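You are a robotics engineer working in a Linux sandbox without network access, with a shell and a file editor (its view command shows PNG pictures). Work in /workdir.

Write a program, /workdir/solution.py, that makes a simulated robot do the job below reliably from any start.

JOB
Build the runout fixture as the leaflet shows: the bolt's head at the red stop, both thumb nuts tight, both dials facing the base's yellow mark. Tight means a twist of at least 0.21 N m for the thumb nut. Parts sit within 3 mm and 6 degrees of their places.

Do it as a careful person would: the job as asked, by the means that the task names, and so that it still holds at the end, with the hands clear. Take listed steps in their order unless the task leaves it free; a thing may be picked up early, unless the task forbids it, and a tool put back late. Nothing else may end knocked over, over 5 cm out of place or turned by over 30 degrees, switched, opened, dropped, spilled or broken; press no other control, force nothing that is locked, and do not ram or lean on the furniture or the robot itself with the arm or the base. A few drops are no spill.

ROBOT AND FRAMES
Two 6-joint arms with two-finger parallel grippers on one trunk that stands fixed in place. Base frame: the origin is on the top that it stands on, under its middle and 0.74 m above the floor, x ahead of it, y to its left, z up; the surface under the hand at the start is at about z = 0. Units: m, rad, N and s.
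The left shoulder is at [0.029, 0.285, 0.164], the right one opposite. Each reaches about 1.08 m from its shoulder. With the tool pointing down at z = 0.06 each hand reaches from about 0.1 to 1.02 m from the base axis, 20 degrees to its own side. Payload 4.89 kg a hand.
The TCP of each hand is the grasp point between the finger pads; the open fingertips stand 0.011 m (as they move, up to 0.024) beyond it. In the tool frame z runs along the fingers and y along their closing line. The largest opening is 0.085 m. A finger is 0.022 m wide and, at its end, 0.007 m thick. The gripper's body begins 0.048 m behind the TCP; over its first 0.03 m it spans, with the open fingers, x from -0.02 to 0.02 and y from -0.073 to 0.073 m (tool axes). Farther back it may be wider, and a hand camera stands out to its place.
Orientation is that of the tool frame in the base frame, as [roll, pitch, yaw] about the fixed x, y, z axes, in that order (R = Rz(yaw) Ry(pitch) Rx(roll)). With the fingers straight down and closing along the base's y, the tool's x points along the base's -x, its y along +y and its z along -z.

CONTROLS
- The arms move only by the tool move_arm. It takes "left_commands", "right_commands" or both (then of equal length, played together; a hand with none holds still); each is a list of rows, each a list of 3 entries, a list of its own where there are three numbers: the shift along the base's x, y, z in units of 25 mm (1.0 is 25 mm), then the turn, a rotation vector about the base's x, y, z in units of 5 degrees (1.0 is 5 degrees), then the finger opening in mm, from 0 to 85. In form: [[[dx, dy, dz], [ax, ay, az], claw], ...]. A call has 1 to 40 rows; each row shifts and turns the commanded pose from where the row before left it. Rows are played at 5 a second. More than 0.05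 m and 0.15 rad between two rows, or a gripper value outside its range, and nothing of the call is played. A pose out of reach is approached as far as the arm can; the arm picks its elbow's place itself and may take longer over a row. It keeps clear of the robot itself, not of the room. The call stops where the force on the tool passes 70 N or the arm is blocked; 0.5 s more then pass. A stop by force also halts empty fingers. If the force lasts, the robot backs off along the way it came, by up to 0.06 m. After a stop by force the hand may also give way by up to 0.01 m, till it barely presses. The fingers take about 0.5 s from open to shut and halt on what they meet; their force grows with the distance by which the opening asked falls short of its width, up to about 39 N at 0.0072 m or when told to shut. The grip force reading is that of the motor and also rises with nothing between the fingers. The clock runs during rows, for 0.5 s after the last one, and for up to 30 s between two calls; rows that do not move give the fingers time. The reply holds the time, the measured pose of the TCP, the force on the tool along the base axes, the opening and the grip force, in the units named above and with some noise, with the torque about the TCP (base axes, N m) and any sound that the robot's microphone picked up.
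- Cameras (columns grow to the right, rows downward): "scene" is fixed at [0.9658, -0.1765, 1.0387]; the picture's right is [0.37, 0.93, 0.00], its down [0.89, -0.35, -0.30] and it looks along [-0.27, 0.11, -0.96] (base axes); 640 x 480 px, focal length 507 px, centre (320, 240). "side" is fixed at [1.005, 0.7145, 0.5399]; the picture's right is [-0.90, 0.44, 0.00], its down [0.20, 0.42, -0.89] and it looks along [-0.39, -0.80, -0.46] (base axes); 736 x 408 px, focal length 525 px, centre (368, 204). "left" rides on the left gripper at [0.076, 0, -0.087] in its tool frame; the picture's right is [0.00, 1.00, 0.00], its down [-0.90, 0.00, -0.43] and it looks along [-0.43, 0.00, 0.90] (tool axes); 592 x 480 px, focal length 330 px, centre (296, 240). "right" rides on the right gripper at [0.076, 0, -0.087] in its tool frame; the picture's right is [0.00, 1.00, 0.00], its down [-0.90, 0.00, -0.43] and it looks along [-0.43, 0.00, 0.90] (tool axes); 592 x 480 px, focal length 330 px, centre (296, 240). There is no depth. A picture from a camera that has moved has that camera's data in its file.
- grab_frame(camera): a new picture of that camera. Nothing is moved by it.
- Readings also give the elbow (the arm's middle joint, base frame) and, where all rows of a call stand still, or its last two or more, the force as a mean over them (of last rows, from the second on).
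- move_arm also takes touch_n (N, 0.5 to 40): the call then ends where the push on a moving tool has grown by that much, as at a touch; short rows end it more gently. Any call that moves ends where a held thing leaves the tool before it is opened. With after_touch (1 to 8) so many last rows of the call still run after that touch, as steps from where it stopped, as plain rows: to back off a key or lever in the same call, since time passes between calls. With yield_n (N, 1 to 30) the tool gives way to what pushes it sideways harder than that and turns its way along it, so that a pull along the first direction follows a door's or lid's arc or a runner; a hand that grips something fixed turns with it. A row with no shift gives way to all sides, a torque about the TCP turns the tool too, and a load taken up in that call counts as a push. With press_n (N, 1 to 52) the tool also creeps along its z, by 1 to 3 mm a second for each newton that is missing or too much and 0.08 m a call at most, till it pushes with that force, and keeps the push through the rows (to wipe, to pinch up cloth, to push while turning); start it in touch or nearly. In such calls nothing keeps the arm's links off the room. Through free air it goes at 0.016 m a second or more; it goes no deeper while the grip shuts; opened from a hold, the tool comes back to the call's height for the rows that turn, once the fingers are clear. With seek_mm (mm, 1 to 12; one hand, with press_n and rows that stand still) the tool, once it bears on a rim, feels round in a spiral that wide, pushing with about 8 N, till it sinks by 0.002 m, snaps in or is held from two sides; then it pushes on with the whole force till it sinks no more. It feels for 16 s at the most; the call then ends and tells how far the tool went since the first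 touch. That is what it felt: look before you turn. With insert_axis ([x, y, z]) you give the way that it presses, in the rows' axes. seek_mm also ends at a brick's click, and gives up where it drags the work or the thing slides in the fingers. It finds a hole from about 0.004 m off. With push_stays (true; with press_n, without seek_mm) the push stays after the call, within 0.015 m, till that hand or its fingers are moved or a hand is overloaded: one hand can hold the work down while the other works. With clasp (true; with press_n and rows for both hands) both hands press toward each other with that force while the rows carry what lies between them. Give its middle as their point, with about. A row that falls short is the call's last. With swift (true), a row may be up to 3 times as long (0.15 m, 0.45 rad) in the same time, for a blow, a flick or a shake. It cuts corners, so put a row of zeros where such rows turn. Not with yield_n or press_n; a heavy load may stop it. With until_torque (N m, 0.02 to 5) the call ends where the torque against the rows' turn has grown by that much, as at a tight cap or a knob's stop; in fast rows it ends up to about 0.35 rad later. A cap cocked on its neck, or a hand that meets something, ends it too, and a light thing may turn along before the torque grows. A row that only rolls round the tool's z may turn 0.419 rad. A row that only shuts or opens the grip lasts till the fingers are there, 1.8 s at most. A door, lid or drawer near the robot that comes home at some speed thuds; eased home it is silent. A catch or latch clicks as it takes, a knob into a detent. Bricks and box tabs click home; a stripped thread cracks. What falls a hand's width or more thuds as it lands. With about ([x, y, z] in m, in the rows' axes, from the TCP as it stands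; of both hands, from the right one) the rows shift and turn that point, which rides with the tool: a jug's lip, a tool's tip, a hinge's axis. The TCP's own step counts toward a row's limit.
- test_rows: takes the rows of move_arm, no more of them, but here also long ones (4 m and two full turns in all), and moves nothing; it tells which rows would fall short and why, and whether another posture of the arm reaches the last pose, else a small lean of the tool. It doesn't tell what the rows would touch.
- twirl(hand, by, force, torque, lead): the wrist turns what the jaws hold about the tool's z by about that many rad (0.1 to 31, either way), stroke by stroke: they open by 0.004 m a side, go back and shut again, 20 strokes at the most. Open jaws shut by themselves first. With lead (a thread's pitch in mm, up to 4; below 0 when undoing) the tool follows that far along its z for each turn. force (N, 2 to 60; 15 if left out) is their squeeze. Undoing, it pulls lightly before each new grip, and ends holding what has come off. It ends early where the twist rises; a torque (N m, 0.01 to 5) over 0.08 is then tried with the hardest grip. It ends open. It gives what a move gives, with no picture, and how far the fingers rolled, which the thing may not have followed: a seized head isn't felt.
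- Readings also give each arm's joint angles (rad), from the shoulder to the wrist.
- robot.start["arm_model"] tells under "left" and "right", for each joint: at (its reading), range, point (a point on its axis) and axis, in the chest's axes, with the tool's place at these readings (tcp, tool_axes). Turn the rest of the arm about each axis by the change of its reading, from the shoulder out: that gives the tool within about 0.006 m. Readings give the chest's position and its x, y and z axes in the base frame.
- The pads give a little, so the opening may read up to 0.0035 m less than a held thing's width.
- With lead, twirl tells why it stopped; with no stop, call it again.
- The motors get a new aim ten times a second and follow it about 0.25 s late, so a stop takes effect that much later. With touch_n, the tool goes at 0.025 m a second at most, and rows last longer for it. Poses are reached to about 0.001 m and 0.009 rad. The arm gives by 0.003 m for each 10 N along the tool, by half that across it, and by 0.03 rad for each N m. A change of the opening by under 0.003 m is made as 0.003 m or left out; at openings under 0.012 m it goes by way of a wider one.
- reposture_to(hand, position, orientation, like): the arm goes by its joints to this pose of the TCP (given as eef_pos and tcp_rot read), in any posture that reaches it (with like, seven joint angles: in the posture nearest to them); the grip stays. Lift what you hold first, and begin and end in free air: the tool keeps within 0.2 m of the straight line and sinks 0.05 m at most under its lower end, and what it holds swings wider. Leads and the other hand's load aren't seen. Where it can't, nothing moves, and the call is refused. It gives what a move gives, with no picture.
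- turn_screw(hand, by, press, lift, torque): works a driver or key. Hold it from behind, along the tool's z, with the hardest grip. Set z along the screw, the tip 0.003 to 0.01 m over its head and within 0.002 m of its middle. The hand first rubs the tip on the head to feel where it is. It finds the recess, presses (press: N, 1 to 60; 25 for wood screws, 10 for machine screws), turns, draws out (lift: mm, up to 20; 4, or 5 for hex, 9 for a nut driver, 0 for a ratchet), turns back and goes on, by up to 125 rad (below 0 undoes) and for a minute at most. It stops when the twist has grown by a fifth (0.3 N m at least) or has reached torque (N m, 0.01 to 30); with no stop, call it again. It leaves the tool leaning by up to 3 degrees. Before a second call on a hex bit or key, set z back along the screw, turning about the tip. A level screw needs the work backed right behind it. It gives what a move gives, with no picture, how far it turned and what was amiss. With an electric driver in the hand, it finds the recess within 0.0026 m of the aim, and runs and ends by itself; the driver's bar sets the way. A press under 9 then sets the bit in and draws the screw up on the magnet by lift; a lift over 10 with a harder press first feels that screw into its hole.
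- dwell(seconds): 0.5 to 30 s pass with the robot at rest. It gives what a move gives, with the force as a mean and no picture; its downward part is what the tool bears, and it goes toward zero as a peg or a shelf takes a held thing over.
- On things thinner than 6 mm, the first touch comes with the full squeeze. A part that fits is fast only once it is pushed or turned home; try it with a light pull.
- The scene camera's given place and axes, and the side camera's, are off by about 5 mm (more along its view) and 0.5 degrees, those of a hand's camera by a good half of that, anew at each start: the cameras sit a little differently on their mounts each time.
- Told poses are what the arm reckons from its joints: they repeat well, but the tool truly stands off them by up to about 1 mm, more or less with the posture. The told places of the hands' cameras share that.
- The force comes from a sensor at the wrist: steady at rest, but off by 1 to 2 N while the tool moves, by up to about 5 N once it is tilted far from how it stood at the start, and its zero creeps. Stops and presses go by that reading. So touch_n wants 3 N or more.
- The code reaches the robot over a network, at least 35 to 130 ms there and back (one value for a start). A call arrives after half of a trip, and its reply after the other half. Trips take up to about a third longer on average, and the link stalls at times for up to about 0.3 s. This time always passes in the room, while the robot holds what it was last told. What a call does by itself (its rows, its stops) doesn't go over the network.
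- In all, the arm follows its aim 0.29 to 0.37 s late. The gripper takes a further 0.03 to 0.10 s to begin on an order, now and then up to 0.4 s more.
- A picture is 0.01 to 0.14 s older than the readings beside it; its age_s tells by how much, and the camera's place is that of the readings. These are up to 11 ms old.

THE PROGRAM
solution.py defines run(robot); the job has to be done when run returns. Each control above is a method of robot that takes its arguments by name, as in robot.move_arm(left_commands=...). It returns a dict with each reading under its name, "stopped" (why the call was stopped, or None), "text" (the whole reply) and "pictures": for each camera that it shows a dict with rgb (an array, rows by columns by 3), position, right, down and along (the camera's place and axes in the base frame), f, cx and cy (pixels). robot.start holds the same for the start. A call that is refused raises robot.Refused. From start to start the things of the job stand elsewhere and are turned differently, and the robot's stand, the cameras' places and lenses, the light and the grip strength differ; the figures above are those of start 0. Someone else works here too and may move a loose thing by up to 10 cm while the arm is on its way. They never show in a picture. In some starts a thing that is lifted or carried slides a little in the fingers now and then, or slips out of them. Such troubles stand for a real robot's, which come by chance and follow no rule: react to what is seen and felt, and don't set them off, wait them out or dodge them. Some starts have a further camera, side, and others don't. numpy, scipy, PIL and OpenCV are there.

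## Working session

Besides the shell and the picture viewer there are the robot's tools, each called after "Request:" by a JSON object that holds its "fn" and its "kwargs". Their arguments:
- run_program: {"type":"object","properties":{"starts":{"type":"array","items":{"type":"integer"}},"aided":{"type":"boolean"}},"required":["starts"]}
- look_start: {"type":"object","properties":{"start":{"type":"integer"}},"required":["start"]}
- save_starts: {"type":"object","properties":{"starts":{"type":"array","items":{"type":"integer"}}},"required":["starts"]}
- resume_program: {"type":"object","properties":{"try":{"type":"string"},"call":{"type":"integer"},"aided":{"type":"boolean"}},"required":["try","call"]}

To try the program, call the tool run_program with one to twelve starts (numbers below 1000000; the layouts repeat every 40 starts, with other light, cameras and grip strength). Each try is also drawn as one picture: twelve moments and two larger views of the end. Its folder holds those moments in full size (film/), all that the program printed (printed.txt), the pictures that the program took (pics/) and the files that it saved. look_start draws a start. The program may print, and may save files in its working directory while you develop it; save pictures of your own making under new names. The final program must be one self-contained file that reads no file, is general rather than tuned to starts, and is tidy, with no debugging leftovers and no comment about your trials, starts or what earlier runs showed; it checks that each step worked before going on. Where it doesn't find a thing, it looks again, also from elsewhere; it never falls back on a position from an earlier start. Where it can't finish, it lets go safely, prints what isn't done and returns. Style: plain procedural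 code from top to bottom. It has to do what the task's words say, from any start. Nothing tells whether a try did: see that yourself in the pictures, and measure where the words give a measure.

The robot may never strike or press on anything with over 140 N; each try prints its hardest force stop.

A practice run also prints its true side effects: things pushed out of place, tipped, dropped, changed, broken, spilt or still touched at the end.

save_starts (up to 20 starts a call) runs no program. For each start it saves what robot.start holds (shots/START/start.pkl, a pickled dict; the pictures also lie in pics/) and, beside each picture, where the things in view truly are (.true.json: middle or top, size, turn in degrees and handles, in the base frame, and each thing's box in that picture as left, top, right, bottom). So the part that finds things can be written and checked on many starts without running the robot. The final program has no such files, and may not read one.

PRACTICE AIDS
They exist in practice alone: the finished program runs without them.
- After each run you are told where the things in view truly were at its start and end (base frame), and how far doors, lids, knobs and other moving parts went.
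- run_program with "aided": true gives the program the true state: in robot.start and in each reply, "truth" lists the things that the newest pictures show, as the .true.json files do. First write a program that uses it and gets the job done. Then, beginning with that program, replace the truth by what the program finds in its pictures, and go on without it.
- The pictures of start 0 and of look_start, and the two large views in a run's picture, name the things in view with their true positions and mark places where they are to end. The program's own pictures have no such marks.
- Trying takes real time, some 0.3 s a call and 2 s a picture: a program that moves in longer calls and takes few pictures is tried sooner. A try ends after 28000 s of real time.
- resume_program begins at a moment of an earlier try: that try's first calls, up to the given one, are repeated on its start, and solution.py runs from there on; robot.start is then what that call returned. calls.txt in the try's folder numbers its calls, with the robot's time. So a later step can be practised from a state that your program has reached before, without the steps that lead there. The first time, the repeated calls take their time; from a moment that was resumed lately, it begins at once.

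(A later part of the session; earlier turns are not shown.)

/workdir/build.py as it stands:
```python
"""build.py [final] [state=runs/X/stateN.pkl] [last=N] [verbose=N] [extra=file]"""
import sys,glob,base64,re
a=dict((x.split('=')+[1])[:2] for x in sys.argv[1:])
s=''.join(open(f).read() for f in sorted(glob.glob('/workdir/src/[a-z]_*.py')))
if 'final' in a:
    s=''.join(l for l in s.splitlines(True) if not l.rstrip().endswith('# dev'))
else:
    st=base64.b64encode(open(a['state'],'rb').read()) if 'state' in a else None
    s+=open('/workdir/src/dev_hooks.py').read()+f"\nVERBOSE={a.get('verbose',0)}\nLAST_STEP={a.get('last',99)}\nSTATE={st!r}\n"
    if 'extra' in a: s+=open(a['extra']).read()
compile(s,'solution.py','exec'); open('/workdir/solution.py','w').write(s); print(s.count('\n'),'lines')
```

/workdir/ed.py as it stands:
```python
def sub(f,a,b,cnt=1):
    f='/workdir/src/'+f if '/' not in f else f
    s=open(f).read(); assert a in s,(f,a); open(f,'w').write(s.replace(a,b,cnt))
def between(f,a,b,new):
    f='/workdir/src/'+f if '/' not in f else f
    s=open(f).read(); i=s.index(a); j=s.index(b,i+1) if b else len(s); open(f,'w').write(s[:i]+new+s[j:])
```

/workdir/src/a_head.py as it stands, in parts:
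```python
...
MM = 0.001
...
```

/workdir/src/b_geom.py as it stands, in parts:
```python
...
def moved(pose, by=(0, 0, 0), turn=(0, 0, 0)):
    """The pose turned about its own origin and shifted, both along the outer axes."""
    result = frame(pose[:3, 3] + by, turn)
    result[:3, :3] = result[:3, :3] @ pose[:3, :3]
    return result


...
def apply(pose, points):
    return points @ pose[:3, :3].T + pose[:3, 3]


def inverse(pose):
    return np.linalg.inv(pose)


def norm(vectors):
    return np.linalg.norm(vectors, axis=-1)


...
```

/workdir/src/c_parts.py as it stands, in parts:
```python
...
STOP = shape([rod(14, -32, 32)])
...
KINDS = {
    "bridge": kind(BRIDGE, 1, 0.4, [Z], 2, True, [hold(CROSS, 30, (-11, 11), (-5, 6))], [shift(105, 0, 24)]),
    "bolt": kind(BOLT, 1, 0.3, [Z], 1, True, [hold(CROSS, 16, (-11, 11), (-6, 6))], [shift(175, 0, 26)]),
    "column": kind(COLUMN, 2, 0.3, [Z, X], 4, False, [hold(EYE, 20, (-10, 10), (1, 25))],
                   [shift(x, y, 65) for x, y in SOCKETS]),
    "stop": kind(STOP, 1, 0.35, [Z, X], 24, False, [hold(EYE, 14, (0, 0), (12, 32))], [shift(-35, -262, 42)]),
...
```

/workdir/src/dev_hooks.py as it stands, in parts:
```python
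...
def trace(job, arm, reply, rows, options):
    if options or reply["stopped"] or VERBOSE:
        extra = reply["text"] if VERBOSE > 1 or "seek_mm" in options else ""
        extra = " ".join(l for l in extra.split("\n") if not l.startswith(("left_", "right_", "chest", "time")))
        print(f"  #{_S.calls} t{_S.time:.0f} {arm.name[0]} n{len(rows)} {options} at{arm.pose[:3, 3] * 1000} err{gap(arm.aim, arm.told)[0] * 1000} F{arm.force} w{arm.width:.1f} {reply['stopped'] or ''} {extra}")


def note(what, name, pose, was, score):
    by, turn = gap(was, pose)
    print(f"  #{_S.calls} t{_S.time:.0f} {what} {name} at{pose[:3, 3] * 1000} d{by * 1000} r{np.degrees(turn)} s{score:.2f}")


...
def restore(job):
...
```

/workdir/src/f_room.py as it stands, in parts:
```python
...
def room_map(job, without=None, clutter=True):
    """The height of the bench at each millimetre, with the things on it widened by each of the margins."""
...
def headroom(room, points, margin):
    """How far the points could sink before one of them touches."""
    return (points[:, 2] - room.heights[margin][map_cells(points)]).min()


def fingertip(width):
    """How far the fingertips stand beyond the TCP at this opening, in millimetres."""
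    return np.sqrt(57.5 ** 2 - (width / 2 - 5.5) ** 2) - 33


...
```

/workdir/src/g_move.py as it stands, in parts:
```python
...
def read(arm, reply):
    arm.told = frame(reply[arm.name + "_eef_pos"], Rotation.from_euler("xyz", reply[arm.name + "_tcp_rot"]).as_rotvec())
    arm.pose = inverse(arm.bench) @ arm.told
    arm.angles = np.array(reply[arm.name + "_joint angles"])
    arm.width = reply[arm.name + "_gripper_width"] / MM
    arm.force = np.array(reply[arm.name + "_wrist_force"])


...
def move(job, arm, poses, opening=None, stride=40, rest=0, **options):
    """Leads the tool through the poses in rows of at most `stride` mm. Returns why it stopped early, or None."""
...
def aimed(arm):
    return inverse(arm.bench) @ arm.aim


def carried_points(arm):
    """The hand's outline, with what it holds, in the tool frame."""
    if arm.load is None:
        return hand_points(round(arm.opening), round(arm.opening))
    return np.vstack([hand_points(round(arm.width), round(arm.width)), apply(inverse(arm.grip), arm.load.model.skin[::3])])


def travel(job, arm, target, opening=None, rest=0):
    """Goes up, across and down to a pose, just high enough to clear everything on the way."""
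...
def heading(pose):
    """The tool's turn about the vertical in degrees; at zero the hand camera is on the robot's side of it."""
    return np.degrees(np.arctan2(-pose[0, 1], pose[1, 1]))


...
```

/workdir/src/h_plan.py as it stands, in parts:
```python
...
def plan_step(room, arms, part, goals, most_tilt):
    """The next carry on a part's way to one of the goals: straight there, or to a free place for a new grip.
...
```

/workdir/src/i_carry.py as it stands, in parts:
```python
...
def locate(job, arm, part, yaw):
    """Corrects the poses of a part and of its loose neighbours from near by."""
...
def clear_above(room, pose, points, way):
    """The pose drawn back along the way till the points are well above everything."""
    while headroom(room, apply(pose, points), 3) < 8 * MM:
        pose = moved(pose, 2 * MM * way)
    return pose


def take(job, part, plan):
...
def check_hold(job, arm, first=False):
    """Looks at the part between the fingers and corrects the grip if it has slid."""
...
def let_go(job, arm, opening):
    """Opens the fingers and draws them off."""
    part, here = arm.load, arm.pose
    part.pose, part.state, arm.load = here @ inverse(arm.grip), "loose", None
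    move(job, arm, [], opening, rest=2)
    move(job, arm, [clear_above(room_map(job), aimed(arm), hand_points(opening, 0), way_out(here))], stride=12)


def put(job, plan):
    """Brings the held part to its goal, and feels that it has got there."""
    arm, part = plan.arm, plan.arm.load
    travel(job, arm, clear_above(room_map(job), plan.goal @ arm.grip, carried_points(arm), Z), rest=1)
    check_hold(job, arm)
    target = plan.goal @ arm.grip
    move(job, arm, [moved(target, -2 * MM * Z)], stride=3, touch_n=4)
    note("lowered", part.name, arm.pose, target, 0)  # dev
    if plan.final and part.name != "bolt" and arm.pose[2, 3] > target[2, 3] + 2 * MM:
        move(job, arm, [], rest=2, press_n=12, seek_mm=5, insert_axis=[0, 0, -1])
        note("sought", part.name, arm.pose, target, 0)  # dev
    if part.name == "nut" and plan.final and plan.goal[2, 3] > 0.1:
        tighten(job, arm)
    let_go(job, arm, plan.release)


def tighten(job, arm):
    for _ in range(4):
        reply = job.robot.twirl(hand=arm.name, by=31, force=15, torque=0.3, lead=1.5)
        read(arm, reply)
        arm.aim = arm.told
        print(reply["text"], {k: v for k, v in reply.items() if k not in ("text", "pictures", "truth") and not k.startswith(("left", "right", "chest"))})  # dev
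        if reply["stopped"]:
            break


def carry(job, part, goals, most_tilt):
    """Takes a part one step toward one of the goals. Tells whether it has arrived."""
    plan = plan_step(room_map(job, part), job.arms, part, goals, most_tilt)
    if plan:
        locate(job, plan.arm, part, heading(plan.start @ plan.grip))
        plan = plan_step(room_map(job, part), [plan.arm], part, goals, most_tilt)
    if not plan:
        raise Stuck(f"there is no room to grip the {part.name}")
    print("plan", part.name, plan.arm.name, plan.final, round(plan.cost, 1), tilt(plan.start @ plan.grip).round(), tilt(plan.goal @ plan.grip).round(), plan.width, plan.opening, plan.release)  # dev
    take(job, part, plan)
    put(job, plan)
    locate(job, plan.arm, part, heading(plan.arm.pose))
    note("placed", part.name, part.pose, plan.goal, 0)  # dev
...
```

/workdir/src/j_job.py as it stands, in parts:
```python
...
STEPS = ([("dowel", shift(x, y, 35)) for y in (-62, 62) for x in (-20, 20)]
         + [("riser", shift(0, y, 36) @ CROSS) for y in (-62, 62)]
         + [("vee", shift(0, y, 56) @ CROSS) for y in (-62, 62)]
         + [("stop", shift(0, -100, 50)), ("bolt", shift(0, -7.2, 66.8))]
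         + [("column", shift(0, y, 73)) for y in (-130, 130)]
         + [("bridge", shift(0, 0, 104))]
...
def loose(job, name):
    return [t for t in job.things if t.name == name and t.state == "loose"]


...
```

View /workdir/runs/011_start49/film.png

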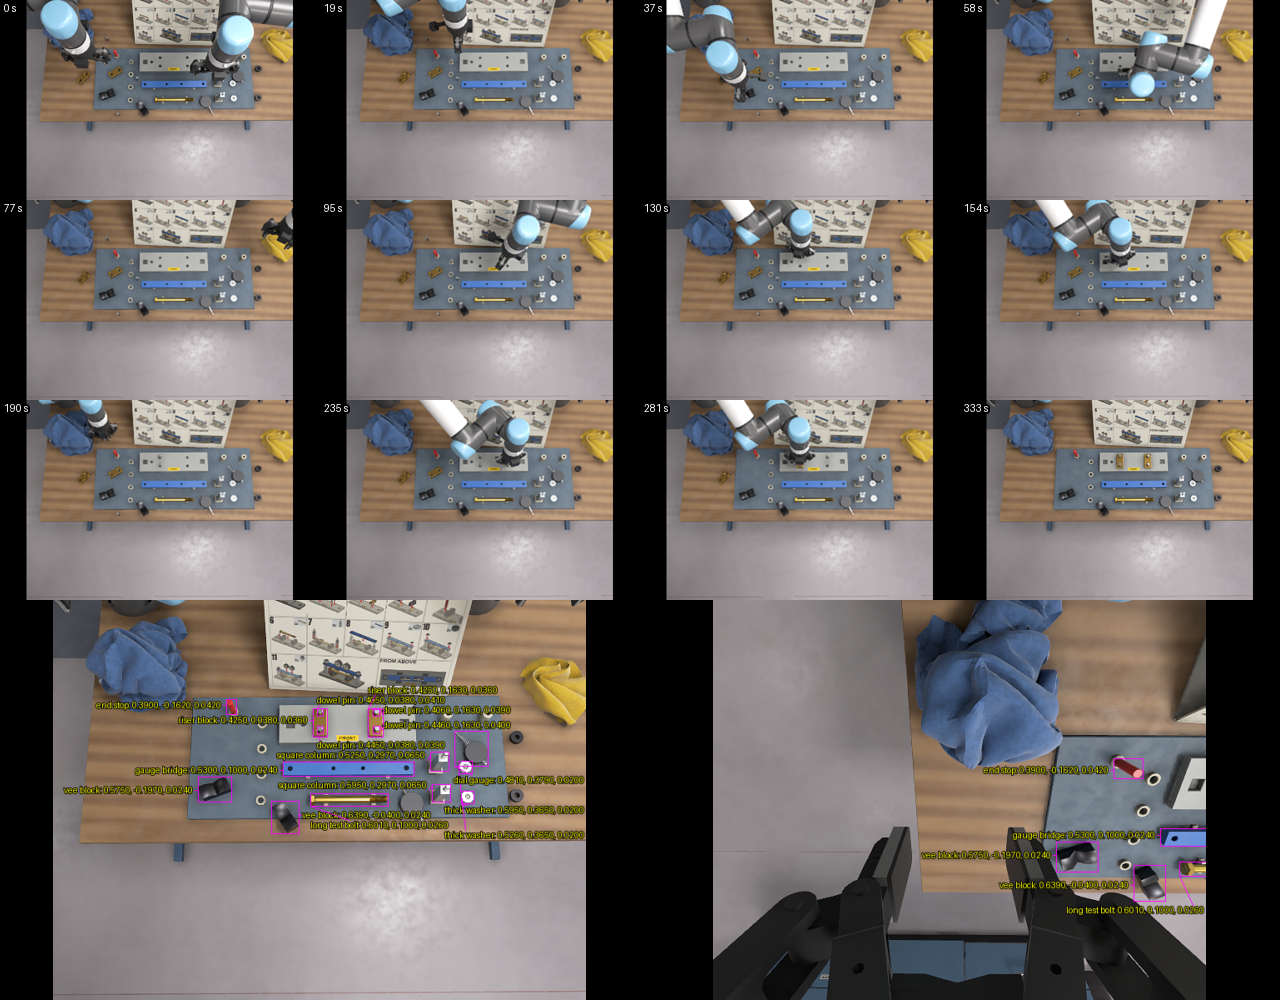

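```bash
cd /workdir; cat > show.sh <<'E'
#!/bin/bash
d=${1:-$(ls -dt runs/* | head -1)}
grep -v "n[0-9]* {} .*w[0-9.]*  *$" $d/printed.txt | sed 's/; the commanded pose.*got//; s/stopped in row \([0-9]*\) (\w* hand)/STOP\1/g; s/; the commanded pose is now the measured one//g; s/\w* joints allow[^]]*]//; s/the force on the tool changed by as much as was asked/touch/; s/it sank and bears again, or is held from two sides/sank/g; s/the \w* tool went since the first touch/went/; s/, .insert_axis.: \[0, 0, -1\]//' | tr -s ' ' | cut -c1-${2:-220}
E
chmod +x show.sh
cat > x1.py <<'E'

def _run(robot):
    job = Record(robot=robot); restore(job)
    for name, goal in STEPS[:2]:
        part = min(loose(job, name), key=lambda t: norm(t.pose[:3, 3] - goal[:3, 3]))
        goals=[goal@t for t in KINDS[name].turns]
        plan = plan_step(room_map(job, part), job.arms, part, goals, 0); arm=plan.arm
        locate(job, arm, part, heading(plan.start@plan.grip))
        plan = plan_step(room_map(job, part), [arm], part, goals, 0)
        take(job, part, plan)
        target=plan.goal@arm.grip
        travel(job, arm, clear_above(room_map(job), target, carried_points(arm), Z), rest=1)
        check_hold(job, arm)
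        move(job, arm, [moved(target, 12*MM*Z)], stride=5, touch_n=4)
        for f in (5,10,15,20,25,30,35,40,50):
            move(job, arm, [], rest=6, press_n=f)
            note('pressed',name,arm.pose@inverse(arm.grip),plan.goal,f)
        check_hold(job, arm)
        let_go(job, arm, plan.release)
        locate(job, arm, part, heading(arm.pose)); part.state='set'
E
python build.py state=runs/010_start49/state0.pkl extra=x1.py
```

```text
1326 lines
```

Request:
{"fn": "resume_program", "kwargs": {"try": "010_start49", "call": 77, "aided": true}}

```text
start 49: the program ran to its end; ended at 184 s after 67 calls; force stops 7, the hardest at 80 N; side effects: none; picture: runs/012_start49/film.png
truly, at the start (base frame, m): dowel pin middle [0.662, -0.148, 0.017], turned 17.0 degrees; dowel pin middle [0.304, -0.21, 0.017], turned 164.0 degrees; dowel pin middle [0.503, -0.065, 0.027], turned 158.0 degrees; dowel pin middle [0.42, -0.095, 0.027], turned 90.0 degrees; riser block middle [0.49, -0.313, 0.006], turned -129.0 degrees; vee block middle [0.639, -0.04, 0.024], turned -58.0 degrees; riser block middle [0.47, -0.166, 0.016], turned 31.0 degrees; vee block middle [0.575, -0.197, 0.024], turned -159.0 degrees; end stop middle [0.39, -0.162, 0.042], turned 90.0 degrees; long test bolt middle [0.6, 0.1, 0.026], turned 180.0 degrees; gauge bridge middle [0.53, 0.1, 0.024], turned 90.0 degrees; square column middle [0.595, 0.297, 0.065], turned 90.0 degrees; thick washer middle [0.595, 0.365, 0.02], turned 90.0 degrees; square column middle [0.525, 0.297, 0.065], turned 90.0 degrees; thick washer middle [0.526, 0.365, 0.02], turned 100.0 degrees; dial gauge middle [0.481, 0.379, 0.02], turned 130.0 degrees
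truly, at the end (base frame, m): dowel pin middle [0.662, -0.148, 0.017], turned 17.0 degrees; dowel pin middle [0.304, -0.21, 0.017], turned 164.0 degrees; dowel pin middle [0.445, 0.038, 0.035], turned 158.0 degrees; dowel pin middle [0.405, 0.038, 0.038], turned 97.0 degrees; riser block middle [0.49, -0.313, 0.006], turned -129.0 degrees; vee block middle [0.639, -0.04, 0.024], turned -58.0 degrees; riser block middle [0.47, -0.166, 0.016], turned 31.0 degrees; vee block middle [0.575, -0.197, 0.024], turned -159.0 degrees; end stop middle [0.39, -0.162, 0.042], turned 90.0 degrees; long test bolt middle [0.601, 0.1, 0.026], turned 180.0 degrees; gauge bridge middle [0.53, 0.1, 0.024], turned 90.0 degrees; square column middle [0.595, 0.297, 0.065], turned 90.0 degrees; thick washer middle [0.595, 0.365, 0.02], turned 90.0 degrees; square column middle [0.525, 0.297, 0.065], turned 90.0 degrees; thick washer middle [0.526, 0.365, 0.02], turned 100.0 degrees; dial gauge middle [0.481, 0.379, 0.02], turned 130.0 degrees
l at[ 20.5 -62.1  43.8] d[ 0.5 -0.1  8.8] r[ 0.1 -0.1  0.1] s5.00
  #128 t162 r n6 {'press_n': 10} at[ 20.5 -62.3  67.7] err[-0.1 -0.2 -1.8] F[-3.1 -1.8 10.1] w12.0  
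  #128 t162 pressed dowel at[ 20.4 -62.3  42. ] d[ 0.4 -0.3  7. ] r[ 0.1 -0.1  0.1] s10.00
  #129 t164 r n6 {'press_n': 15} at[ 20.7 -62.1  65.6] err[ 0.2  0.2 -2.1] F[-4.1 -2.3 14.7] w12.0  
  #129 t164 pressed dowel at[ 20.6 -62.1  39.9] d[ 0.6 -0.1  4.9] r[ 0.1 -0.1  0.1] s15.00
  #130 t166 r n6 {'press_n': 20} at[ 20.9 -62.   62.2] err[ 0.2  0.1 -3.4] F[-5.2 -3.5 18.2] w12.0  
  #130 t166 pressed dowel at[ 20.8 -62.   36.5] d[0.8 0.  1.5] r[ 0.1 -0.1  0.1] s20.00
  #131 t168 r n6 {'press_n': 25} at[ 21.  -61.6  59.2] err[ 0.1  0.4 -3. ] F[-3.9 -3.9 23.3] w12.0  
  #131 t168 pressed dowel at[ 21.  -61.6  33.5] d[ 1.   0.4 -1.5] r[ 0.2 -0.2  0.3] s25.00
  #132 t170 r n6 {'press_n': 30} at[ 21.1 -62.   54.6] err[ 0.1 -0.4 -4.6] F[-3.2  0.4  0.8] w12.0 stopped in row 6 (right hand): the force on the tool passed its limit at 70 N (the readings are from after the stop); the commanded pose is now the measured one 
  #132 t170 pressed dowel at[ 20.9 -62.   28.9] d[ 0.9  0.  -6.1] r[0.1 0.1 0.2] s30.00
  #133 t172 r n6 {'press_n': 35} at[ 21.4 -61.9  54.6] err[0.3 0.1 0. ] F[-1.1  0.5  2.3] w12.0 stopped in row 4 (right hand): the force on the tool passed its limit at 70 N (the readings are from after the stop); the commanded pose is now the measured one 
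  #133 t172 pressed dowel at[ 21.2 -61.9  28.9] d[ 1.2  0.1 -6.1] r[0.1 0.1 0.1] s35.00
  #134 t173 r n6 {'press_n': 40} at[ 21.4 -61.9  54.6] err[0. 0. 0.] F[-0.2  0.9  1.6] w12.0 stopped in row 4 (right hand): the force on the tool passed its limit at 70 N (the readings are from after the stop); the commanded pose is now the measured one 
  #134 t173 pressed dowel at[ 21.2 -61.9  28.9] d[ 1.2  0.1 -6.1] r[0.  0.  0.2] s40.00
  #135 t175 r n6 {'press_n': 50} at[ 21.5 -61.7  54.7] err[0.1 0.2 0.1] F[4.9 6.3 3.9] w12.0 stopped in row 6 (right hand): the force on the tool passed its limit at 80 N (the readings are from after the stop); the commanded pose is now the measured one 
  #135 t175 pressed dowel at[ 21.3 -61.7  29. ] d[ 1.3  0.3 -6. ] r[0.1 0.2 0.2] s50.00
  #136 t175 in hand dowel at[ 2.4  0.  17.7] d[ 2.2  0.  -8. ] r[-0.  -2.1 -0. ] s0.39
  #144 t184 located bridge at[105.1  -0.1  24. ] d[-0.1 -0.2  0. ] r[-0.  0. -0.] s0.68
  #144 t184 located dowel at[ 20.4 -62.2  34.3] d[-0.9 -0.5  5.3] r[-0.6  0.6  8.7] s0.41
END call 144 t184 cpu5
```

```bash
cd /workdir; ./show.sh
```

```text
 #84 t106 located dowel at[ -4.8 -195.3 27. ] d[ 0. -0.1 0. ] r[-0. -0. 2.5] s0.46
 #86 t108 hover dowel at[ -4.3 -195.5 27.2] d[ 0.5 -0.1 0.2] r[ 0.4 -2.6 0.1] s0.46
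 #87 t110 r n6 {'touch_n': 6} at[ -5.1 -195.6 51.5] err[-0.3 -0.2 -0.5] F[ 0. -0.2 0.3] w28.5 
 #89 t111 in hand dowel at[ 3.2 -0. 20.4] d[ 3.5 -0. -4.3] r[-0. -0.3 0. ] s0.36
 #92 t115 in hand dowel at[ 2.5 -0. 20.5] d[ 2.8 -0. -4.2] r[-0. -1.8 -0. ] s0.48
 #93 t116 r n2 {'touch_n': 4} at[-20.3 -61.9 71.1] err[ 0. 0.1 -0.6] F[-0.6 0.6 0.2] w12.0 
 #94 t118 r n6 {'press_n': 5} at[-20.4 -62.1 69.8] err[-0.1 -0.1 -1.9] F[-1. 0.4 3. ] w12.0 
 #94 t118 pressed dowel at[-20.1 -62.1 45.1] d[-0.1 -0.1 10.1] r[-0. 0. -0.3] s5.00
 #95 t120 r n6 {'press_n': 10} at[-20.4 -62.1 69.8] err[0. 0. 0.] F[-2. -1. 8.] w12.0 
 #95 t120 pressed dowel at[-20.1 -62.1 45.1] d[-0.1 -0.1 10.1] r[-0. 0. -0.3] s10.00
 #96 t122 r n6 {'press_n': 15} at[-20.3 -62.2 69.7] err[ 0.1 -0.1 -0.1] F[-3.6 -2.6 15.1] w12.0 
 #96 t122 pressed dowel at[-20. -62.2 45. ] d[ 0. -0.2 10. ] r[-0.1 0. -0.3] s15.00
 #97 t124 r n6 {'press_n': 20} at[-20.1 -61.9 65.1] err[ 0.2 0.3 -4.6] F[-1.8 -3.3 16.5] w12.0 
 #97 t124 pressed dowel at[-19.7 -61.9 40.4] d[0.3 0.1 5.4] r[-0.1 -0.2 -0.3] s20.00
 #98 t126 r n6 {'press_n': 25} at[-19.8 -62.1 63.2] err[ 0.3 -0.2 -1.9] F[-3.4 -4.6 23.8] w12.0 
 #98 t126 pressed dowel at[-19.4 -62.1 38.5] d[ 0.6 -0.1 3.5] r[-0.1 -0.3 -0.3] s25.00
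 #99 t128 r n6 {'press_n': 30} at[-19.4 -62.1 57.5] err[ 0.4 0. -5.7] F[-0.8 -4.6 25.4] w12.0 
 #99 t128 pressed dowel at[-18.9 -62.1 32.8] d[ 1.1 -0.1 -2.2] r[-0.1 -0.5 -0.3] s30.00
 #100 t129 r n6 {'press_n': 35} at[-19. -62.1 54.6] err[ 0.4 0. -2.9] F[-0.3 0.6 1.1] w12.0 STOP4: the force on the tool passed its limit at 70 N (the readings are from after the stop) 
 #100 t129 pressed dowel at[-18.6 -62.1 29.9] d[ 1.4 -0.1 -5.1] r[-0. -0.3 -0.3] s35.00
 #101 t131 r n6 {'press_n': 40} at[-19. -62.1 54.6] err[0. 0. 0.] F[-0.1 0.2 1.6] w12.0 STOP4: the force on the tool passed its limit at 70 N (the readings are from after the stop) 
 #101 t131 pressed dowel at[-18.6 -62.1 29.9] d[ 1.4 -0.1 -5.1] r[-0. -0.2 -0.3] s40.00
 #102 t132 r n6 {'press_n': 50} at[-19. -62.1 54.6] err[0. 0. 0.] F[0.2 0.9 1.4] w12.0 STOP5: the force on the tool passed its limit at 70 N (the readings are from after the stop) 
 #102 t132 pressed dowel at[-18.6 -62.1 29.9] d[ 1.4 -0.1 -5.1] r[-0. -0.1 -0.3] s50.00
 #103 t132 in hand dowel at[ 0.7 0. 25.3] d[1. 0. 0.6] r[ 0. -7.3 -0. ] s0.24
 #111 t141 located bridge at[105. 0.2 24. ] d[0.1 0.2 0. ] r[ 0. -0. -0.] s0.66
 #111 t141 located dowel at[-19.5 -62.1 37.3] d[-0.9 -0. 7.4] r[-0.2 2.2 12.2] s0.42
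 #117 t147 located bridge at[105.2 0.1 24. ] d[ 0.2 -0. 0. ] r[-0. -0. 0.] s0.66
 #117 t147 located dowel at[ 78.2 -165.1 27. ] d[0.4 0. 0. ] r[ 0. -0. -0.6] s0.46
 #119 t149 hover dowel at[ 77.8 -165.5 27.5] d[-0.4 -0.4 0.5] r[-0.1 -0.3 1.5] s0.49
 #120 t151 r n6 {'touch_n': 6} at[ 78.2 -164.7 52.8] err[-0.1 0.4 0.8] F[-0.3 0.1 0.3] w27.6 
 #122 t153 in hand dowel at[ 3.5 0. 21. ] d[ 3.3 0. -4.7] r[-0. -1.8 -0. ] s0.44
 #125 t157 in hand dowel at[ 2.7 0. 22.3] d[ 2.5 0. -3.4] r[-0. -1.5 0. ] s0.48
 #126 t158 r n2 {'touch_n': 4} at[ 20.4 -62.3 73.5] err[ 0.2 -0.4 0.8] F[-0.6 0.4 -0.4] w12.0 
 #127 t160 r n6 {'press_n': 5} at[ 20.6 -62.1 69.5] err[ 0.4 -0.2 -3.2] F[-1.2 -0.2 3.7] w12.0 
 #127 t160 pressed dowel at[ 20.5 -62.1 43.8] d[ 0.5 -0.1 8.8] r[ 0.1 -0.1 0.1] s5.00
 #128 t162 r n6 {'press_n': 10} at[ 20.5 -62.3 67.7] err[-0.1 -0.2 -1.8] F[-3.1 -1.8 10.1] w12.0 
 #128 t162 pressed dowel at[ 20.4 -62.3 42. ] d[ 0.4 -0.3 7. ] r[ 0.1 -0.1 0.1] s10.00
 #129 t164 r n6 {'press_n': 15} at[ 20.7 -62.1 65.6] err[ 0.2 0.2 -2.1] F[-4.1 -2.3 14.7] w12.0 
 #129 t164 pressed dowel at[ 20.6 -62.1 39.9] d[ 0.6 -0.1 4.9] r[ 0.1 -0.1 0.1] s15.00
 #130 t166 r n6 {'press_n': 20} at[ 20.9 -62. 62.2] err[ 0.2 0.1 -3.4] F[-5.2 -3.5 18.2] w12.0 
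 #130 t166 pressed dowel at[ 20.8 -62. 36.5] d[0.8 0. 1.5] r[ 0.1 -0.1 0.1] s20.00
 #131 t168 r n6 {'press_n': 25} at[ 21. -61.6 59.2] err[ 0.1 0.4 -3. ] F[-3.9 -3.9 23.3] w12.0 
 #131 t168 pressed dowel at[ 21. -61.6 33.5] d[ 1. 0.4 -1.5] r[ 0.2 -0.2 0.3] s25.00
 #132 t170 r n6 {'press_n': 30} at[ 21.1 -62. 54.6] err[ 0.1 -0.4 -4.6] F[-3.2 0.4 0.8] w12.0 STOP6: the force on the tool passed its limit at 70 N (the readings are from after the stop) 
 #132 t170 pressed dowel at[ 20.9 -62. 28.9] d[ 0.9 0. -6.1] r[0.1 0.1 0.2] s30.00
 #133 t172 r n6 {'press_n': 35} at[ 21.4 -61.9 54.6] err[0.3 0.1 0. ] F[-1.1 0.5 2.3] w12.0 STOP4: the force on the tool passed its limit at 70 N (the readings are from after the stop) 
 #133 t172 pressed dowel at[ 21.2 -61.9 28.9] d[ 1.2 0.1 -6.1] r[0.1 0.1 0.1] s35.00
 #134 t173 r n6 {'press_n': 40} at[ 21.4 -61.9 54.6] err[0. 0. 0.] F[-0.2 0.9 1.6] w12.0 STOP4: the force on the tool passed its limit at 70 N (the readings are from after the stop) 
 #134 t173 pressed dowel at[ 21.2 -61.9 28.9] d[ 1.2 0.1 -6.1] r[0. 0. 0.2] s40.00
 #135 t175 r n6 {'press_n': 50} at[ 21.5 -61.7 54.7] err[0.1 0.2 0.1] F[4.9 6.3 3.9] w12.0 STOP6: the force on the tool passed its limit at 80 N (the readings are from after the stop) 
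 #135 t175 pressed dowel at[ 21.3 -61.7 29. ] d[ 1.3 0.3 -6. ] r[0.1 0.2 0.2] s50.00
 #136 t175 in hand dowel at[ 2.4 0. 17.7] d[ 2.2 0. -8. ] r[-0. -2.1 -0. ] s0.39
 #144 t184 located bridge at[105.1 -0.1 24. ] d[-0.1 -0.2 0. ] r[-0. 0. -0.] s0.68
 #144 t184 located dowel at[ 20.4 -62.2 34.3] d[-0.9 -0.5 5.3] r[-0.6 0.6 8.7] s0.41
END call 144 t184 cpu5
```

```bash
cd /workdir; cat >> src/dev_hooks.py <<'E'


def true_of(job, arm, word, at):
    r = job.robot.grab_frame(camera=arm.name)
    T = r["truth"]; T = T["things"] if isinstance(T, dict) else T
    T = [t for t in T if word in t["name"]]
    if not T:
        return None
    t = min(T, key=lambda t: norm(apply(inverse(arm.bench), np.array(t["centre"])) - at))
    return np.array(t["centre"]) * 1000, t["tilt"], t["yaw"], t["foot_top_z"]
E
sed -i 's/^    arm.force = np.array(reply\[arm.name + "_wrist_force"\])/&\n    arm.torque, arm.squeeze = np.array(reply[arm.name + "_ft_torque"]), reply[arm.name + "_grasp_force"]  # dev/' src/g_move.py
sed -i 's/F{arm.force} w/F{arm.force} T{arm.torque * 100} g{arm.squeeze} w/' src/dev_hooks.py
cat > x1.py <<'E'

def _run(robot):
    job = Record(robot=robot); restore(job)
    for k,(name, goal) in enumerate(STEPS[:3]):
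        part = min(loose(job, name), key=lambda t: norm(t.pose[:3, 3] - goal[:3, 3]))
        goals=[goal@t for t in KINDS[name].turns]
        plan = plan_step(room_map(job, part), job.arms, part, goals, 0); arm=plan.arm
        take(job, part, plan)
        target=plan.goal@arm.grip
        travel(job, arm, clear_above(room_map(job), target, carried_points(arm), Z), rest=1)
        move(job, arm, [moved(target, 12*MM*Z)], stride=5, touch_n=4)
        tr=lambda: print('   TRUE',true_of(job,arm,'dowel',goal[:3,3]))
        move(job, arm, [], rest=6, press_n=5); tr()
        if k==0:
            let_go(job, arm, plan.release); tr()
            move(job,arm,[],0,rest=2)
            top=aimed(arm).copy(); top[:3,3]=goal[:3,3]+[0,0,(27+24.5+3)*MM]
            move(job,arm,[top],stride=5,touch_n=4)
            for f in (3,5,8,11,14,17,20,25,30,40):
                move(job, arm, [], rest=6, press_n=f); tr()
            move(job,arm,[moved(aimed(arm),.03*Z)])
        elif k==1:
            for f in (8,8,12,12,15,15,18,18):
                move(job, arm, [], rest=8, press_n=f, yield_n=1); tr()
                if arm.pose[2,3]<.0575: break
            let_go(job, arm, plan.release); tr()
        else:
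            for i in range(12):
                move(job, arm, [moved(aimed(arm),-1.2*MM*Z)], rest=2, touch_n=40); tr()
                if arm.pose[2,3]<.0575: break
            let_go(job, arm, plan.release); tr()
        part.pose=goal; part.state='set'
E
python build.py state=runs/010_start49/state0.pkl extra=x1.py
```

```text
1349 lines
```

Request:
{"fn": "resume_program", "kwargs": {"try": "010_start49", "call": 77, "aided": true}}

```text
start 49: the program ran to its end; ended at 212 s after 103 calls; force stops 0; side effects: none; picture: runs/013_start49/film.png
truly, at the start (base frame, m): dowel pin middle [0.662, -0.148, 0.017], turned 17.0 degrees; dowel pin middle [0.304, -0.21, 0.017], turned 164.0 degrees; dowel pin middle [0.503, -0.065, 0.027], turned 158.0 degrees; dowel pin middle [0.42, -0.095, 0.027], turned 90.0 degrees; riser block middle [0.49, -0.313, 0.006], turned -129.0 degrees; vee block middle [0.639, -0.04, 0.024], turned -58.0 degrees; riser block middle [0.47, -0.166, 0.016], turned 31.0 degrees; vee block middle [0.575, -0.197, 0.024], turned -159.0 degrees; end stop middle [0.39, -0.162, 0.042], turned 90.0 degrees; long test bolt middle [0.6, 0.1, 0.026], turned 180.0 degrees; gauge bridge middle [0.53, 0.1, 0.024], turned 90.0 degrees; square column middle [0.595, 0.297, 0.065], turned 90.0 degrees; thick washer middle [0.595, 0.365, 0.02], turned 90.0 degrees; square column middle [0.525, 0.297, 0.065], turned 90.0 degrees; thick washer middle [0.526, 0.365, 0.02], turned 100.0 degrees; dial gauge middle [0.481, 0.379, 0.02], turned 130.0 degrees
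truly, at the end (base frame, m): dowel pin middle [0.662, -0.148, 0.017], turned 17.0 degrees; dowel pin middle [0.405, 0.162, 0.037], turned 158.0 degrees; dowel pin middle [0.445, 0.038, 0.035], turned 160.0 degrees; dowel pin middle [0.405, 0.039, 0.035], turned 96.0 degrees; riser block middle [0.49, -0.313, 0.006], turned -129.0 degrees; vee block middle [0.639, -0.04, 0.024], turned -58.0 degrees; riser block middle [0.47, -0.166, 0.016], turned 31.0 degrees; vee block middle [0.575, -0.197, 0.024], turned -159.0 degrees; end stop middle [0.39, -0.162, 0.042], turned 90.0 degrees; long test bolt middle [0.601, 0.1, 0.026], turned 180.0 degrees; gauge bridge middle [0.53, 0.1, 0.024], turned 90.0 degrees; square column middle [0.595, 0.297, 0.065], turned 90.0 degrees; thick washer middle [0.595, 0.365, 0.02], turned 90.0 degrees; square column middle [0.525, 0.297, 0.065], turned 90.0 degrees; thick washer middle [0.526, 0.365, 0.02], turned 100.0 degrees; dial gauge middle [0.481, 0.379, 0.02], turned 130.0 degrees
 w12.0  
  #152 t191 r n6 {'press_n': 5} at[-19.6  62.1  70.1] err[ 0.1  0.1 -2.4] F[-1.6 -0.2  5.3] T[-15. -14.  -1.] g37.2 w12.0  
   TRUE (array([405., 162.,  44.]), 0, 158.0, [0.027, 0.062])
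  #154 t193 r n3 {'touch_n': 40} at[-19.4  62.   69. ] err[ 0.2 -0.1  0.1] F[-1.2 -0.4  5.6] T[-13. -12.   0.] g37.0 w12.0  
   TRUE (array([405., 162.,  44.]), 0, 158.0, [0.027, 0.061])
  #156 t194 r n3 {'touch_n': 40} at[-19.3  62.1  68.3] err[0.3 0.  0.6] F[-1.3 -0.2  5.5] T[-14. -13.   0.] g36.9 w12.0  
   TRUE (array([405., 162.,  43.]), 0, 158.0, [0.026, 0.06])
  #158 t196 r n3 {'touch_n': 40} at[-19.5  61.9  67.7] err[ 0.1 -0.2  1.2] F[-1.8 -1.2  7.9] T[-11.  -8.   0.] g36.4 w12.0  
   TRUE (array([405., 162.,  42.]), 0, 158.0, [0.025, 0.059])
  #160 t197 r n3 {'touch_n': 40} at[-19.4  61.9  67.7] err[ 0.2 -0.2  2.4] F[-2.2 -1.4  9.5] T[-15.  -9.   0.] g36.7 w12.0  
   TRUE (array([405., 162.,  42.]), 0, 158.0, [0.025, 0.059])
  #162 t198 r n3 {'touch_n': 40} at[-19.4  61.9  67.7] err[ 0.2 -0.2  3.6] F[-2.9 -2.  11.8] T[-16.  -9.   0.] g37.0 w12.0  
   TRUE (array([405., 162.,  42.]), 0, 158.0, [0.025, 0.059])
  #164 t200 r n3 {'touch_n': 40} at[-19.2  61.9  66.6] err[0.2 0.  0.1] F[-2.7 -2.3 11.9] T[-14.  -6.   0.] g36.7 w12.0  
   TRUE (array([405., 162.,  41.]), 0, 158.0, [0.024, 0.058])
  #166 t201 r n3 {'touch_n': 40} at[-19.3  62.   65.3] err[0.1 0.1 0. ] F[-2.8 -2.5 12.8] T[-17.  -4.   0.] g36.5 w12.0  
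   TRUE (array([405., 162.,  40.]), 0, 158.0, [0.023, 0.057])
  #168 t203 r n3 {'touch_n': 40} at[-19.3  62.1  65.3] err[0.1 0.2 1.2] F[-3.4 -2.9 13.7] T[-16.  -9.  -1.] g37.3 w12.0  
   TRUE (array([405., 162.,  40.]), 0, 158.0, [0.023, 0.057])
  #170 t204 r n3 {'touch_n': 40} at[-19.3  62.1  65.3] err[0.1 0.2 2.4] F[-3.7 -3.2 16. ] T[-19.  -5.   0.] g37.2 w12.0  
   TRUE (array([405., 162.,  40.]), 0, 158.0, [0.023, 0.057])
  #172 t206 r n3 {'touch_n': 40} at[-19.2  62.   63.5] err[0.2 0.1 1.8] F[-4.1 -3.9 17.5] T[-19.  -4.   0.] g36.7 w12.0  
   TRUE (array([405., 162.,  38.]), 0, 158.0, [0.021, 0.055])
  #174 t207 r n3 {'touch_n': 40} at[-19.2  62.   63.1] err[0.2 0.1 2.6] F[-4.2 -4.1 17.7] T[-16.  -3.   0.] g37.1 w12.0  
   TRUE (array([405., 162.,  38.]), 0, 158.0, [0.021, 0.055])
  #176 t208 r n3 {'touch_n': 40} at[-19.5  62.1  62.5] err[-0.3  0.1  0.6] F[-4.4 -4.4 19.4] T[-19.  -1.   0.] g36.7 w12.0  
   TRUE (array([405., 162.,  37.]), 0, 158.0, [0.02, 0.054])
   TRUE (array([405., 162.,  37.]), 0, 158.0, [0.02, 0.054])
END call 180 t212 cpu3
```

```bash
cd /workdir; ./show.sh
```

```text
 #80 t102 hover dowel at[ -4.5 -195.3 27. ] d[ 0.3 -0.1 0. ] r[ 0.6 -2.3 -0. ] s0.47
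 #81 t104 r n6 {'touch_n': 6} at[ -5.2 -194.9 52.6] err[-0.4 0.3 0.6] F[-0.8 0.7 0.6] T[-10. -13. 1.] g0.0 w28.5 
 #83 t106 in hand dowel at[ 2.5 0. 21.9] d[ 2.9 0. -3.7] r[-0. -0.2 0. ] s0.38
 #86 t111 r n2 {'touch_n': 4} at[-20.6 -61.6 73.3] err[-0.2 0.4 0.7] F[-0.5 0.2 -0.1] T[ 0. -8. 1.] g36.4 w12.0 
 #87 t113 r n6 {'press_n': 5} at[-20.5 -62.1 70.6] err[-0.1 -0.1 -2. ] F[-1.2 -0.2 3. ] T[-8. -8. 3.] g36.4 w12.0 
 TRUE (array([405., 39., 45.]), 0, 96.0, [0.028, 0.062])
 TRUE (array([405., 39., 45.]), 0, 96.0, [0.028, 0.062])
 #93 t119 r n2 {'touch_n': 4} at[-21. -61.1 88.1] err[-1. 0.9 -1.4] F[-0.7 0.2 0.1] T[ -1. -12. 1.] g29.6 w0.0 
 #94 t120 r n6 {'press_n': 3} at[-20.9 -61.7 86.3] err[-0.9 0.3 -3.2] F[-1.3 -0.1 3.3] T[ 6. -14. 0.] g29.7 w0.0 
 TRUE (array([405., 38., 45.]), 1, 96.0, [0.028, 0.062])
 #96 t123 r n6 {'press_n': 5} at[-20.7 -61.5 86.2] err[ 0.2 0.2 -0.1] F[-1.4 -0.8 4.8] T[ 1. -12. 0.] g30.0 w0.0 
 TRUE (array([405., 39., 45.]), 1, 96.0, [0.028, 0.062])
 #98 t125 r n6 {'press_n': 8} at[-20. -61.1 85.4] err[ 0.7 0.4 -0.8] F[-1.1 -0.3 7.7] T[-8. -5. 2.] g29.1 w0.0 
 TRUE (array([405., 39., 44.]), 2, 96.0, [0.027, 0.062])
 #100 t127 r n6 {'press_n': 11} at[-20.1 -61.7 84. ] err[-0.1 -0.6 -1.4] F[-2.6 -1.6 11.9] T[-8. -2. 2.] g29.3 w0.0 
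 TRUE (array([406., 39., 43.]), 2, 96.0, [0.025, 0.06])
 #102 t129 r n6 {'press_n': 14} at[-20.3 -61.3 83.8] err[-0.2 0.4 -0.2] F[-1.6 -0.9 13.9] T[-14. -10. 3.] g30.3 w0.0 
 TRUE (array([405., 39., 43.]), 2, 96.0, [0.025, 0.06])
 #104 t131 r n6 {'press_n': 17} at[-20.4 -61.3 82.2] err[-0.1 0. -1.6] F[-2.3 -1.2 15.4] T[-15. -4. -1.] g30.2 w0.0 
 TRUE (array([405., 39., 41.]), 2, 96.0, [0.024, 0.058])
 #106 t133 r n6 {'press_n': 20} at[-20.1 -61.5 81.2] err[ 0.3 -0.2 -1. ] F[-2. -0.5 20.4] T[-10. -7. -2.] g26.2 w0.0 
 TRUE (array([406., 39., 40.]), 2, 96.0, [0.023, 0.057])
 #108 t135 r n6 {'press_n': 25} at[-19.8 -60.9 80.2] err[ 0.3 0.6 -1. ] F[-2.8 -2.2 24.4] T[-19. -7. 1.] g27.2 w0.0 
 TRUE (array([405., 39., 39.]), 3, 96.0, [0.022, 0.056])
 #110 t137 r n6 {'press_n': 30} at[-19.7 -60.9 76.5] err[ 0.1 0. -3.7] F[-3.7 -2.4 27.8] T[-16. 4. 3.] g27.1 w0.0 
 TRUE (array([405., 39., 35.]), 4, 96.0, [0.018, 0.053])
 #112 t139 r n6 {'press_n': 40} at[-19.7 -60.9 76.4] err[ 0. 0. -0.1] F[-6.3 -4.6 40.1] T[-23. 11. 1.] g26.9 w0.0 
 TRUE (array([405., 39., 35.]), 4, 96.0, [0.018, 0.053])
 #116 t143 hover dowel at[ 77.9 -165.5 27.5] d[ 0.1 -0.3 0.5] r[ 0.2 -0.4 -0.2] s0.51
 #117 t145 r n6 {'touch_n': 6} at[ 74.9 -165.9 52.6] err[-0.1 -0.1 0.6] F[-0.3 0.5 0.3] T[-4. -5. 2.] g0.1 w27.9 
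 #119 t146 in hand dowel at[ 1.1 0. 19.8] d[ 4.1 0. -5.9] r[-0. -1.9 -0. ] s0.51
 #122 t151 r n2 {'touch_n': 4} at[ 17.1 -62.3 73.6] err[0. 0.5 0.9] F[-0.8 0.5 0.3] T[ -5. -12. 1.] g36.9 w11.7 
 #123 t153 r n6 {'press_n': 5} at[ 17. -62.8 69.7] err[-0.1 0. -3. ] F[-1.6 -0.1 2.9] T[-10. -13. 1.] g37.3 w11.7 
 TRUE (array([445., 39., 44.]), 1, 160.0, [0.027, 0.061])
 #125 t156 r n8 {'press_n': 8, 'yield_n': 1} at[ 16.9 -62.8 67.8] err[-0.1 0. -1.9] F[-0.6 1.1 6.6] T[ -3. -16. 1.] g37.2 w11.7 
 TRUE (array([445., 38., 42.]), 1, 160.0, [0.025, 0.059])
 #127 t158 r n8 {'press_n': 8, 'yield_n': 1} at[ 16.9 -62.9 67.8] err[ 0. -0.1 0. ] F[0.1 1.2 6.7] T[ 1. -10. 0.] g37.1 w11.7 
 TRUE (array([445., 38., 42.]), 1, 160.0, [0.025, 0.059])
 #129 t160 r n8 {'press_n': 12, 'yield_n': 1} at[ 17.1 -63.2 65.6] err[ 0.2 -0.3 -2.2] F[-0.9 0.4 9.7] T[ -2. -11. 1.] g37.1 w11.7 
 TRUE (array([445., 38., 40.]), 1, 160.0, [0.023, 0.057])
 #131 t163 r n8 {'press_n': 12, 'yield_n': 1} at[ 17.1 -63.2 65.3] err[ 0. 0. -0.3] F[-1.1 0.4 10.8] T[ 1. -11. 1.] g36.9 w11.7 
 TRUE (array([445., 38., 40.]), 1, 160.0, [0.023, 0.057])
 #133 t165 r n8 {'press_n': 15, 'yield_n': 1} at[ 16.9 -62.9 65. ] err[-0.2 0.3 -0.3] F[ 0.7 -0.1 14.4] T[ 0. -16. 0.] g36.8 w11.7 
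 TRUE (array([445., 38., 40.]), 1, 160.0, [0.023, 0.057])
 #135 t168 r n8 {'press_n': 15, 'yield_n': 1} at[ 17. -62.9 64.6] err[ 0.1 0. -0.4] F[-1.6 -0.3 14.8] T[-2. -9. 2.] g37.0 w11.7 
 TRUE (array([445., 38., 39.]), 1, 160.0, [0.022, 0.056])
 #137 t170 r n8 {'press_n': 18, 'yield_n': 1} at[ 16.9 -62.9 62. ] err[-0.1 0. -2.6] F[ 0.4 -0.1 15.8] T[ -8. -18. 0.] g37.0 w11.7 
 TRUE (array([445., 38., 37.]), 1, 160.0, [0.019, 0.054])
 #139 t173 r n8 {'press_n': 18, 'yield_n': 1} at[ 16.8 -62.9 60.6] err[-0.1 0. -1.4] F[ 0. -0.4 17.1] T[ -8. -16. 3.] g36.5 w11.7 
 TRUE (array([445., 38., 35.]), 1, 160.0, [0.018, 0.052])
 TRUE (array([445., 38., 35.]), 1, 160.0, [0.018, 0.052])
 #145 t179 hover dowel at[-120.8 -310.3 16.7] d[-0.1 -0.5 -0.3] r[-0.6 0.4 1. ] s0.48
 #146 t181 r n6 {'touch_n': 6} at[-120.4 -309.8 42.5] err[ 0.3 -0. 0.5] F[-0.9 0.1 0.4] T[ -3. -15. 1.] g0.1 w27.6 
 #148 t183 in hand dowel at[ 3.3 0. 21.2] d[ 3.1 0. -4.2] r[-0. -2.1 0. ] s0.46
 #151 t189 r n2 {'touch_n': 4} at[-19.8 62.3 72.5] err[-0.1 0.3 0. ] F[-0.6 0.5 0.5] T[ -8. -11. 3.] g37.6 w12.0 
 #152 t191 r n6 {'press_n': 5} at[-19.6 62.1 70.1] err[ 0.1 0.1 -2.4] F[-1.6 -0.2 5.3] T[-15. -14. -1.] g37.2 w12.0 
 TRUE (array([405., 162., 44.]), 0, 158.0, [0.027, 0.062])
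 #154 t193 r n3 {'touch_n': 40} at[-19.4 62. 69. ] err[ 0.2 -0.1 0.1] F[-1.2 -0.4 5.6] T[-13. -12. 0.] g37.0 w12.0 
 TRUE (array([405., 162., 44.]), 0, 158.0, [0.027, 0.061])
 #156 t194 r n3 {'touch_n': 40} at[-19.3 62.1 68.3] err[0.3 0. 0.6] F[-1.3 -0.2 5.5] T[-14. -13. 0.] g36.9 w12.0 
 TRUE (array([405., 162., 43.]), 0, 158.0, [0.026, 0.06])
 #158 t196 r n3 {'touch_n': 40} at[-19.5 61.9 67.7] err[ 0.1 -0.2 1.2] F[-1.8 -1.2 7.9] T[-11. -8. 0.] g36.4 w12.0 
 TRUE (array([405., 162., 42.]), 0, 158.0, [0.025, 0.059])
 #160 t197 r n3 {'touch_n': 40} at[-19.4 61.9 67.7] err[ 0.2 -0.2 2.4] F[-2.2 -1.4 9.5] T[-15. -9. 0.] g36.7 w12.0 
 TRUE (array([405., 162., 42.]), 0, 158.0, [0.025, 0.059])
 #162 t198 r n3 {'touch_n': 40} at[-19.4 61.9 67.7] err[ 0.2 -0.2 3.6] F[-2.9 -2. 11.8] T[-16. -9. 0.] g37.0 w12.0 
 TRUE (array([405., 162., 42.]), 0, 158.0, [0.025, 0.059])
 #164 t200 r n3 {'touch_n': 40} at[-19.2 61.9 66.6] err[0.2 0. 0.1] F[-2.7 -2.3 11.9] T[-14. -6. 0.] g36.7 w12.0 
 TRUE (array([405., 162., 41.]), 0, 158.0, [0.024, 0.058])
 #166 t201 r n3 {'touch_n': 40} at[-19.3 62. 65.3] err[0.1 0.1 0. ] F[-2.8 -2.5 12.8] T[-17. -4. 0.] g36.5 w12.0 
 TRUE (array([405., 162., 40.]), 0, 158.0, [0.023, 0.057])
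 #168 t203 r n3 {'touch_n': 40} at[-19.3 62.1 65.3] err[0.1 0.2 1.2] F[-3.4 -2.9 13.7] T[-16. -9. -1.] g37.3 w12.0 
 TRUE (array([405., 162., 40.]), 0, 158.0, [0.023, 0.057])
 #170 t204 r n3 {'touch_n': 40} at[-19.3 62.1 65.3] err[0.1 0.2 2.4] F[-3.7 -3.2 16. ] T[-19. -5. 0.] g37.2 w12.0 
 TRUE (array([405., 162., 40.]), 0, 158.0, [0.023, 0.057])
 #172 t206 r n3 {'touch_n': 40} at[-19.2 62. 63.5] err[0.2 0.1 1.8] F[-4.1 -3.9 17.5] T[-19. -4. 0.] g36.7 w12.0 
 TRUE (array([405., 162., 38.]), 0, 158.0, [0.021, 0.055])
 #174 t207 r n3 {'touch_n': 40} at[-19.2 62. 63.1] err[0.2 0.1 2.6] F[-4.2 -4.1 17.7] T[-16. -3. 0.] g37.1 w12.0 
 TRUE (array([405., 162., 38.]), 0, 158.0, [0.021, 0.055])
 #176 t208 r n3 {'touch_n': 40} at[-19.5 62.1 62.5] err[-0.3 0.1 0.6] F[-4.4 -4.4 19.4] T[-19. -1. 0.] g36.7 w12.0 
 TRUE (array([405., 162., 37.]), 0, 158.0, [0.02, 0.054])
 TRUE (array([405., 162., 37.]), 0, 158.0, [0.02, 0.054])
END call 180 t212 cpu3
```

```bash
cd /workdir
python - <<'E'
from ed import *
between('i_carry.py','def put(','def tighten','''def put(job, plan):
    """Brings the held part to its goal, and feels that it has got there."""
    arm, part, room = plan.arm, plan.arm.load, room_map(job)
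    travel(job, arm, clear_above(room, plan.goal @ arm.grip, carried_points(arm), Z), rest=1)
    check_hold(job, arm)
    target = plan.goal @ arm.grip
    depth = -headroom(room, apply(plan.goal, part.model.skin), 1)
    move(job, arm, [moved(target, -2 * MM * Z)], stride=4, touch_n=4)
    note("lowered", part.name, arm.pose, target, depth * 1000)  # dev
    if depth > 4 * MM and part.name != "nut":
        move(job, arm, [], rest=8, press_n=16, yield_n=1.5, insert_axis=[0, 0, -1])
        note("pressed", part.name, arm.pose, target, 0)  # dev
        if arm.pose[2, 3] - target[2, 3] > min(depth - 2.5 * MM, 12 * MM):
            move(job, arm, [], rest=2, press_n=16, seek_mm=5, insert_axis=[0, 0, -1])
            note("sought", part.name, arm.pose, target, 0)  # dev
    if part.name == "nut" and depth > 4 * MM:
        tighten(job, arm)
    let_go(job, arm, plan.release)
    if part.name in ("dowel", "stop", "column") and depth > 4 * MM:
        push_home(job, arm, part, plan.goal)


def push_home(job, arm, part, goal):
    """Presses on the part's top with the shut fingertips till it is at its height."""
    home = aimed(arm)
    home[:3, 3] = goal[:3, 3] + (part.model.corners[:, 2].max() + fingertip(0) * MM) * Z
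    move(job, arm, [], 0, rest=1)
    move(job, arm, [home], stride=4, touch_n=4)
    for force in 22, 36, 50:
        move(job, arm, [], rest=7, press_n=force, yield_n=1.5)
        note("pushed", part.name, arm.pose, home, force)  # dev
        if arm.pose[2, 3] < home[2, 3] + 0.7 * MM:
            break
    part.pose = moved(goal, (arm.pose[2, 3] - home[2, 3]) * Z)
    move(job, arm, [moved(aimed(arm), 20 * MM * Z)], stride=10)


''')
E
python build.py state=runs/010_start49/state0.pkl
```

```text
1338 lines
```

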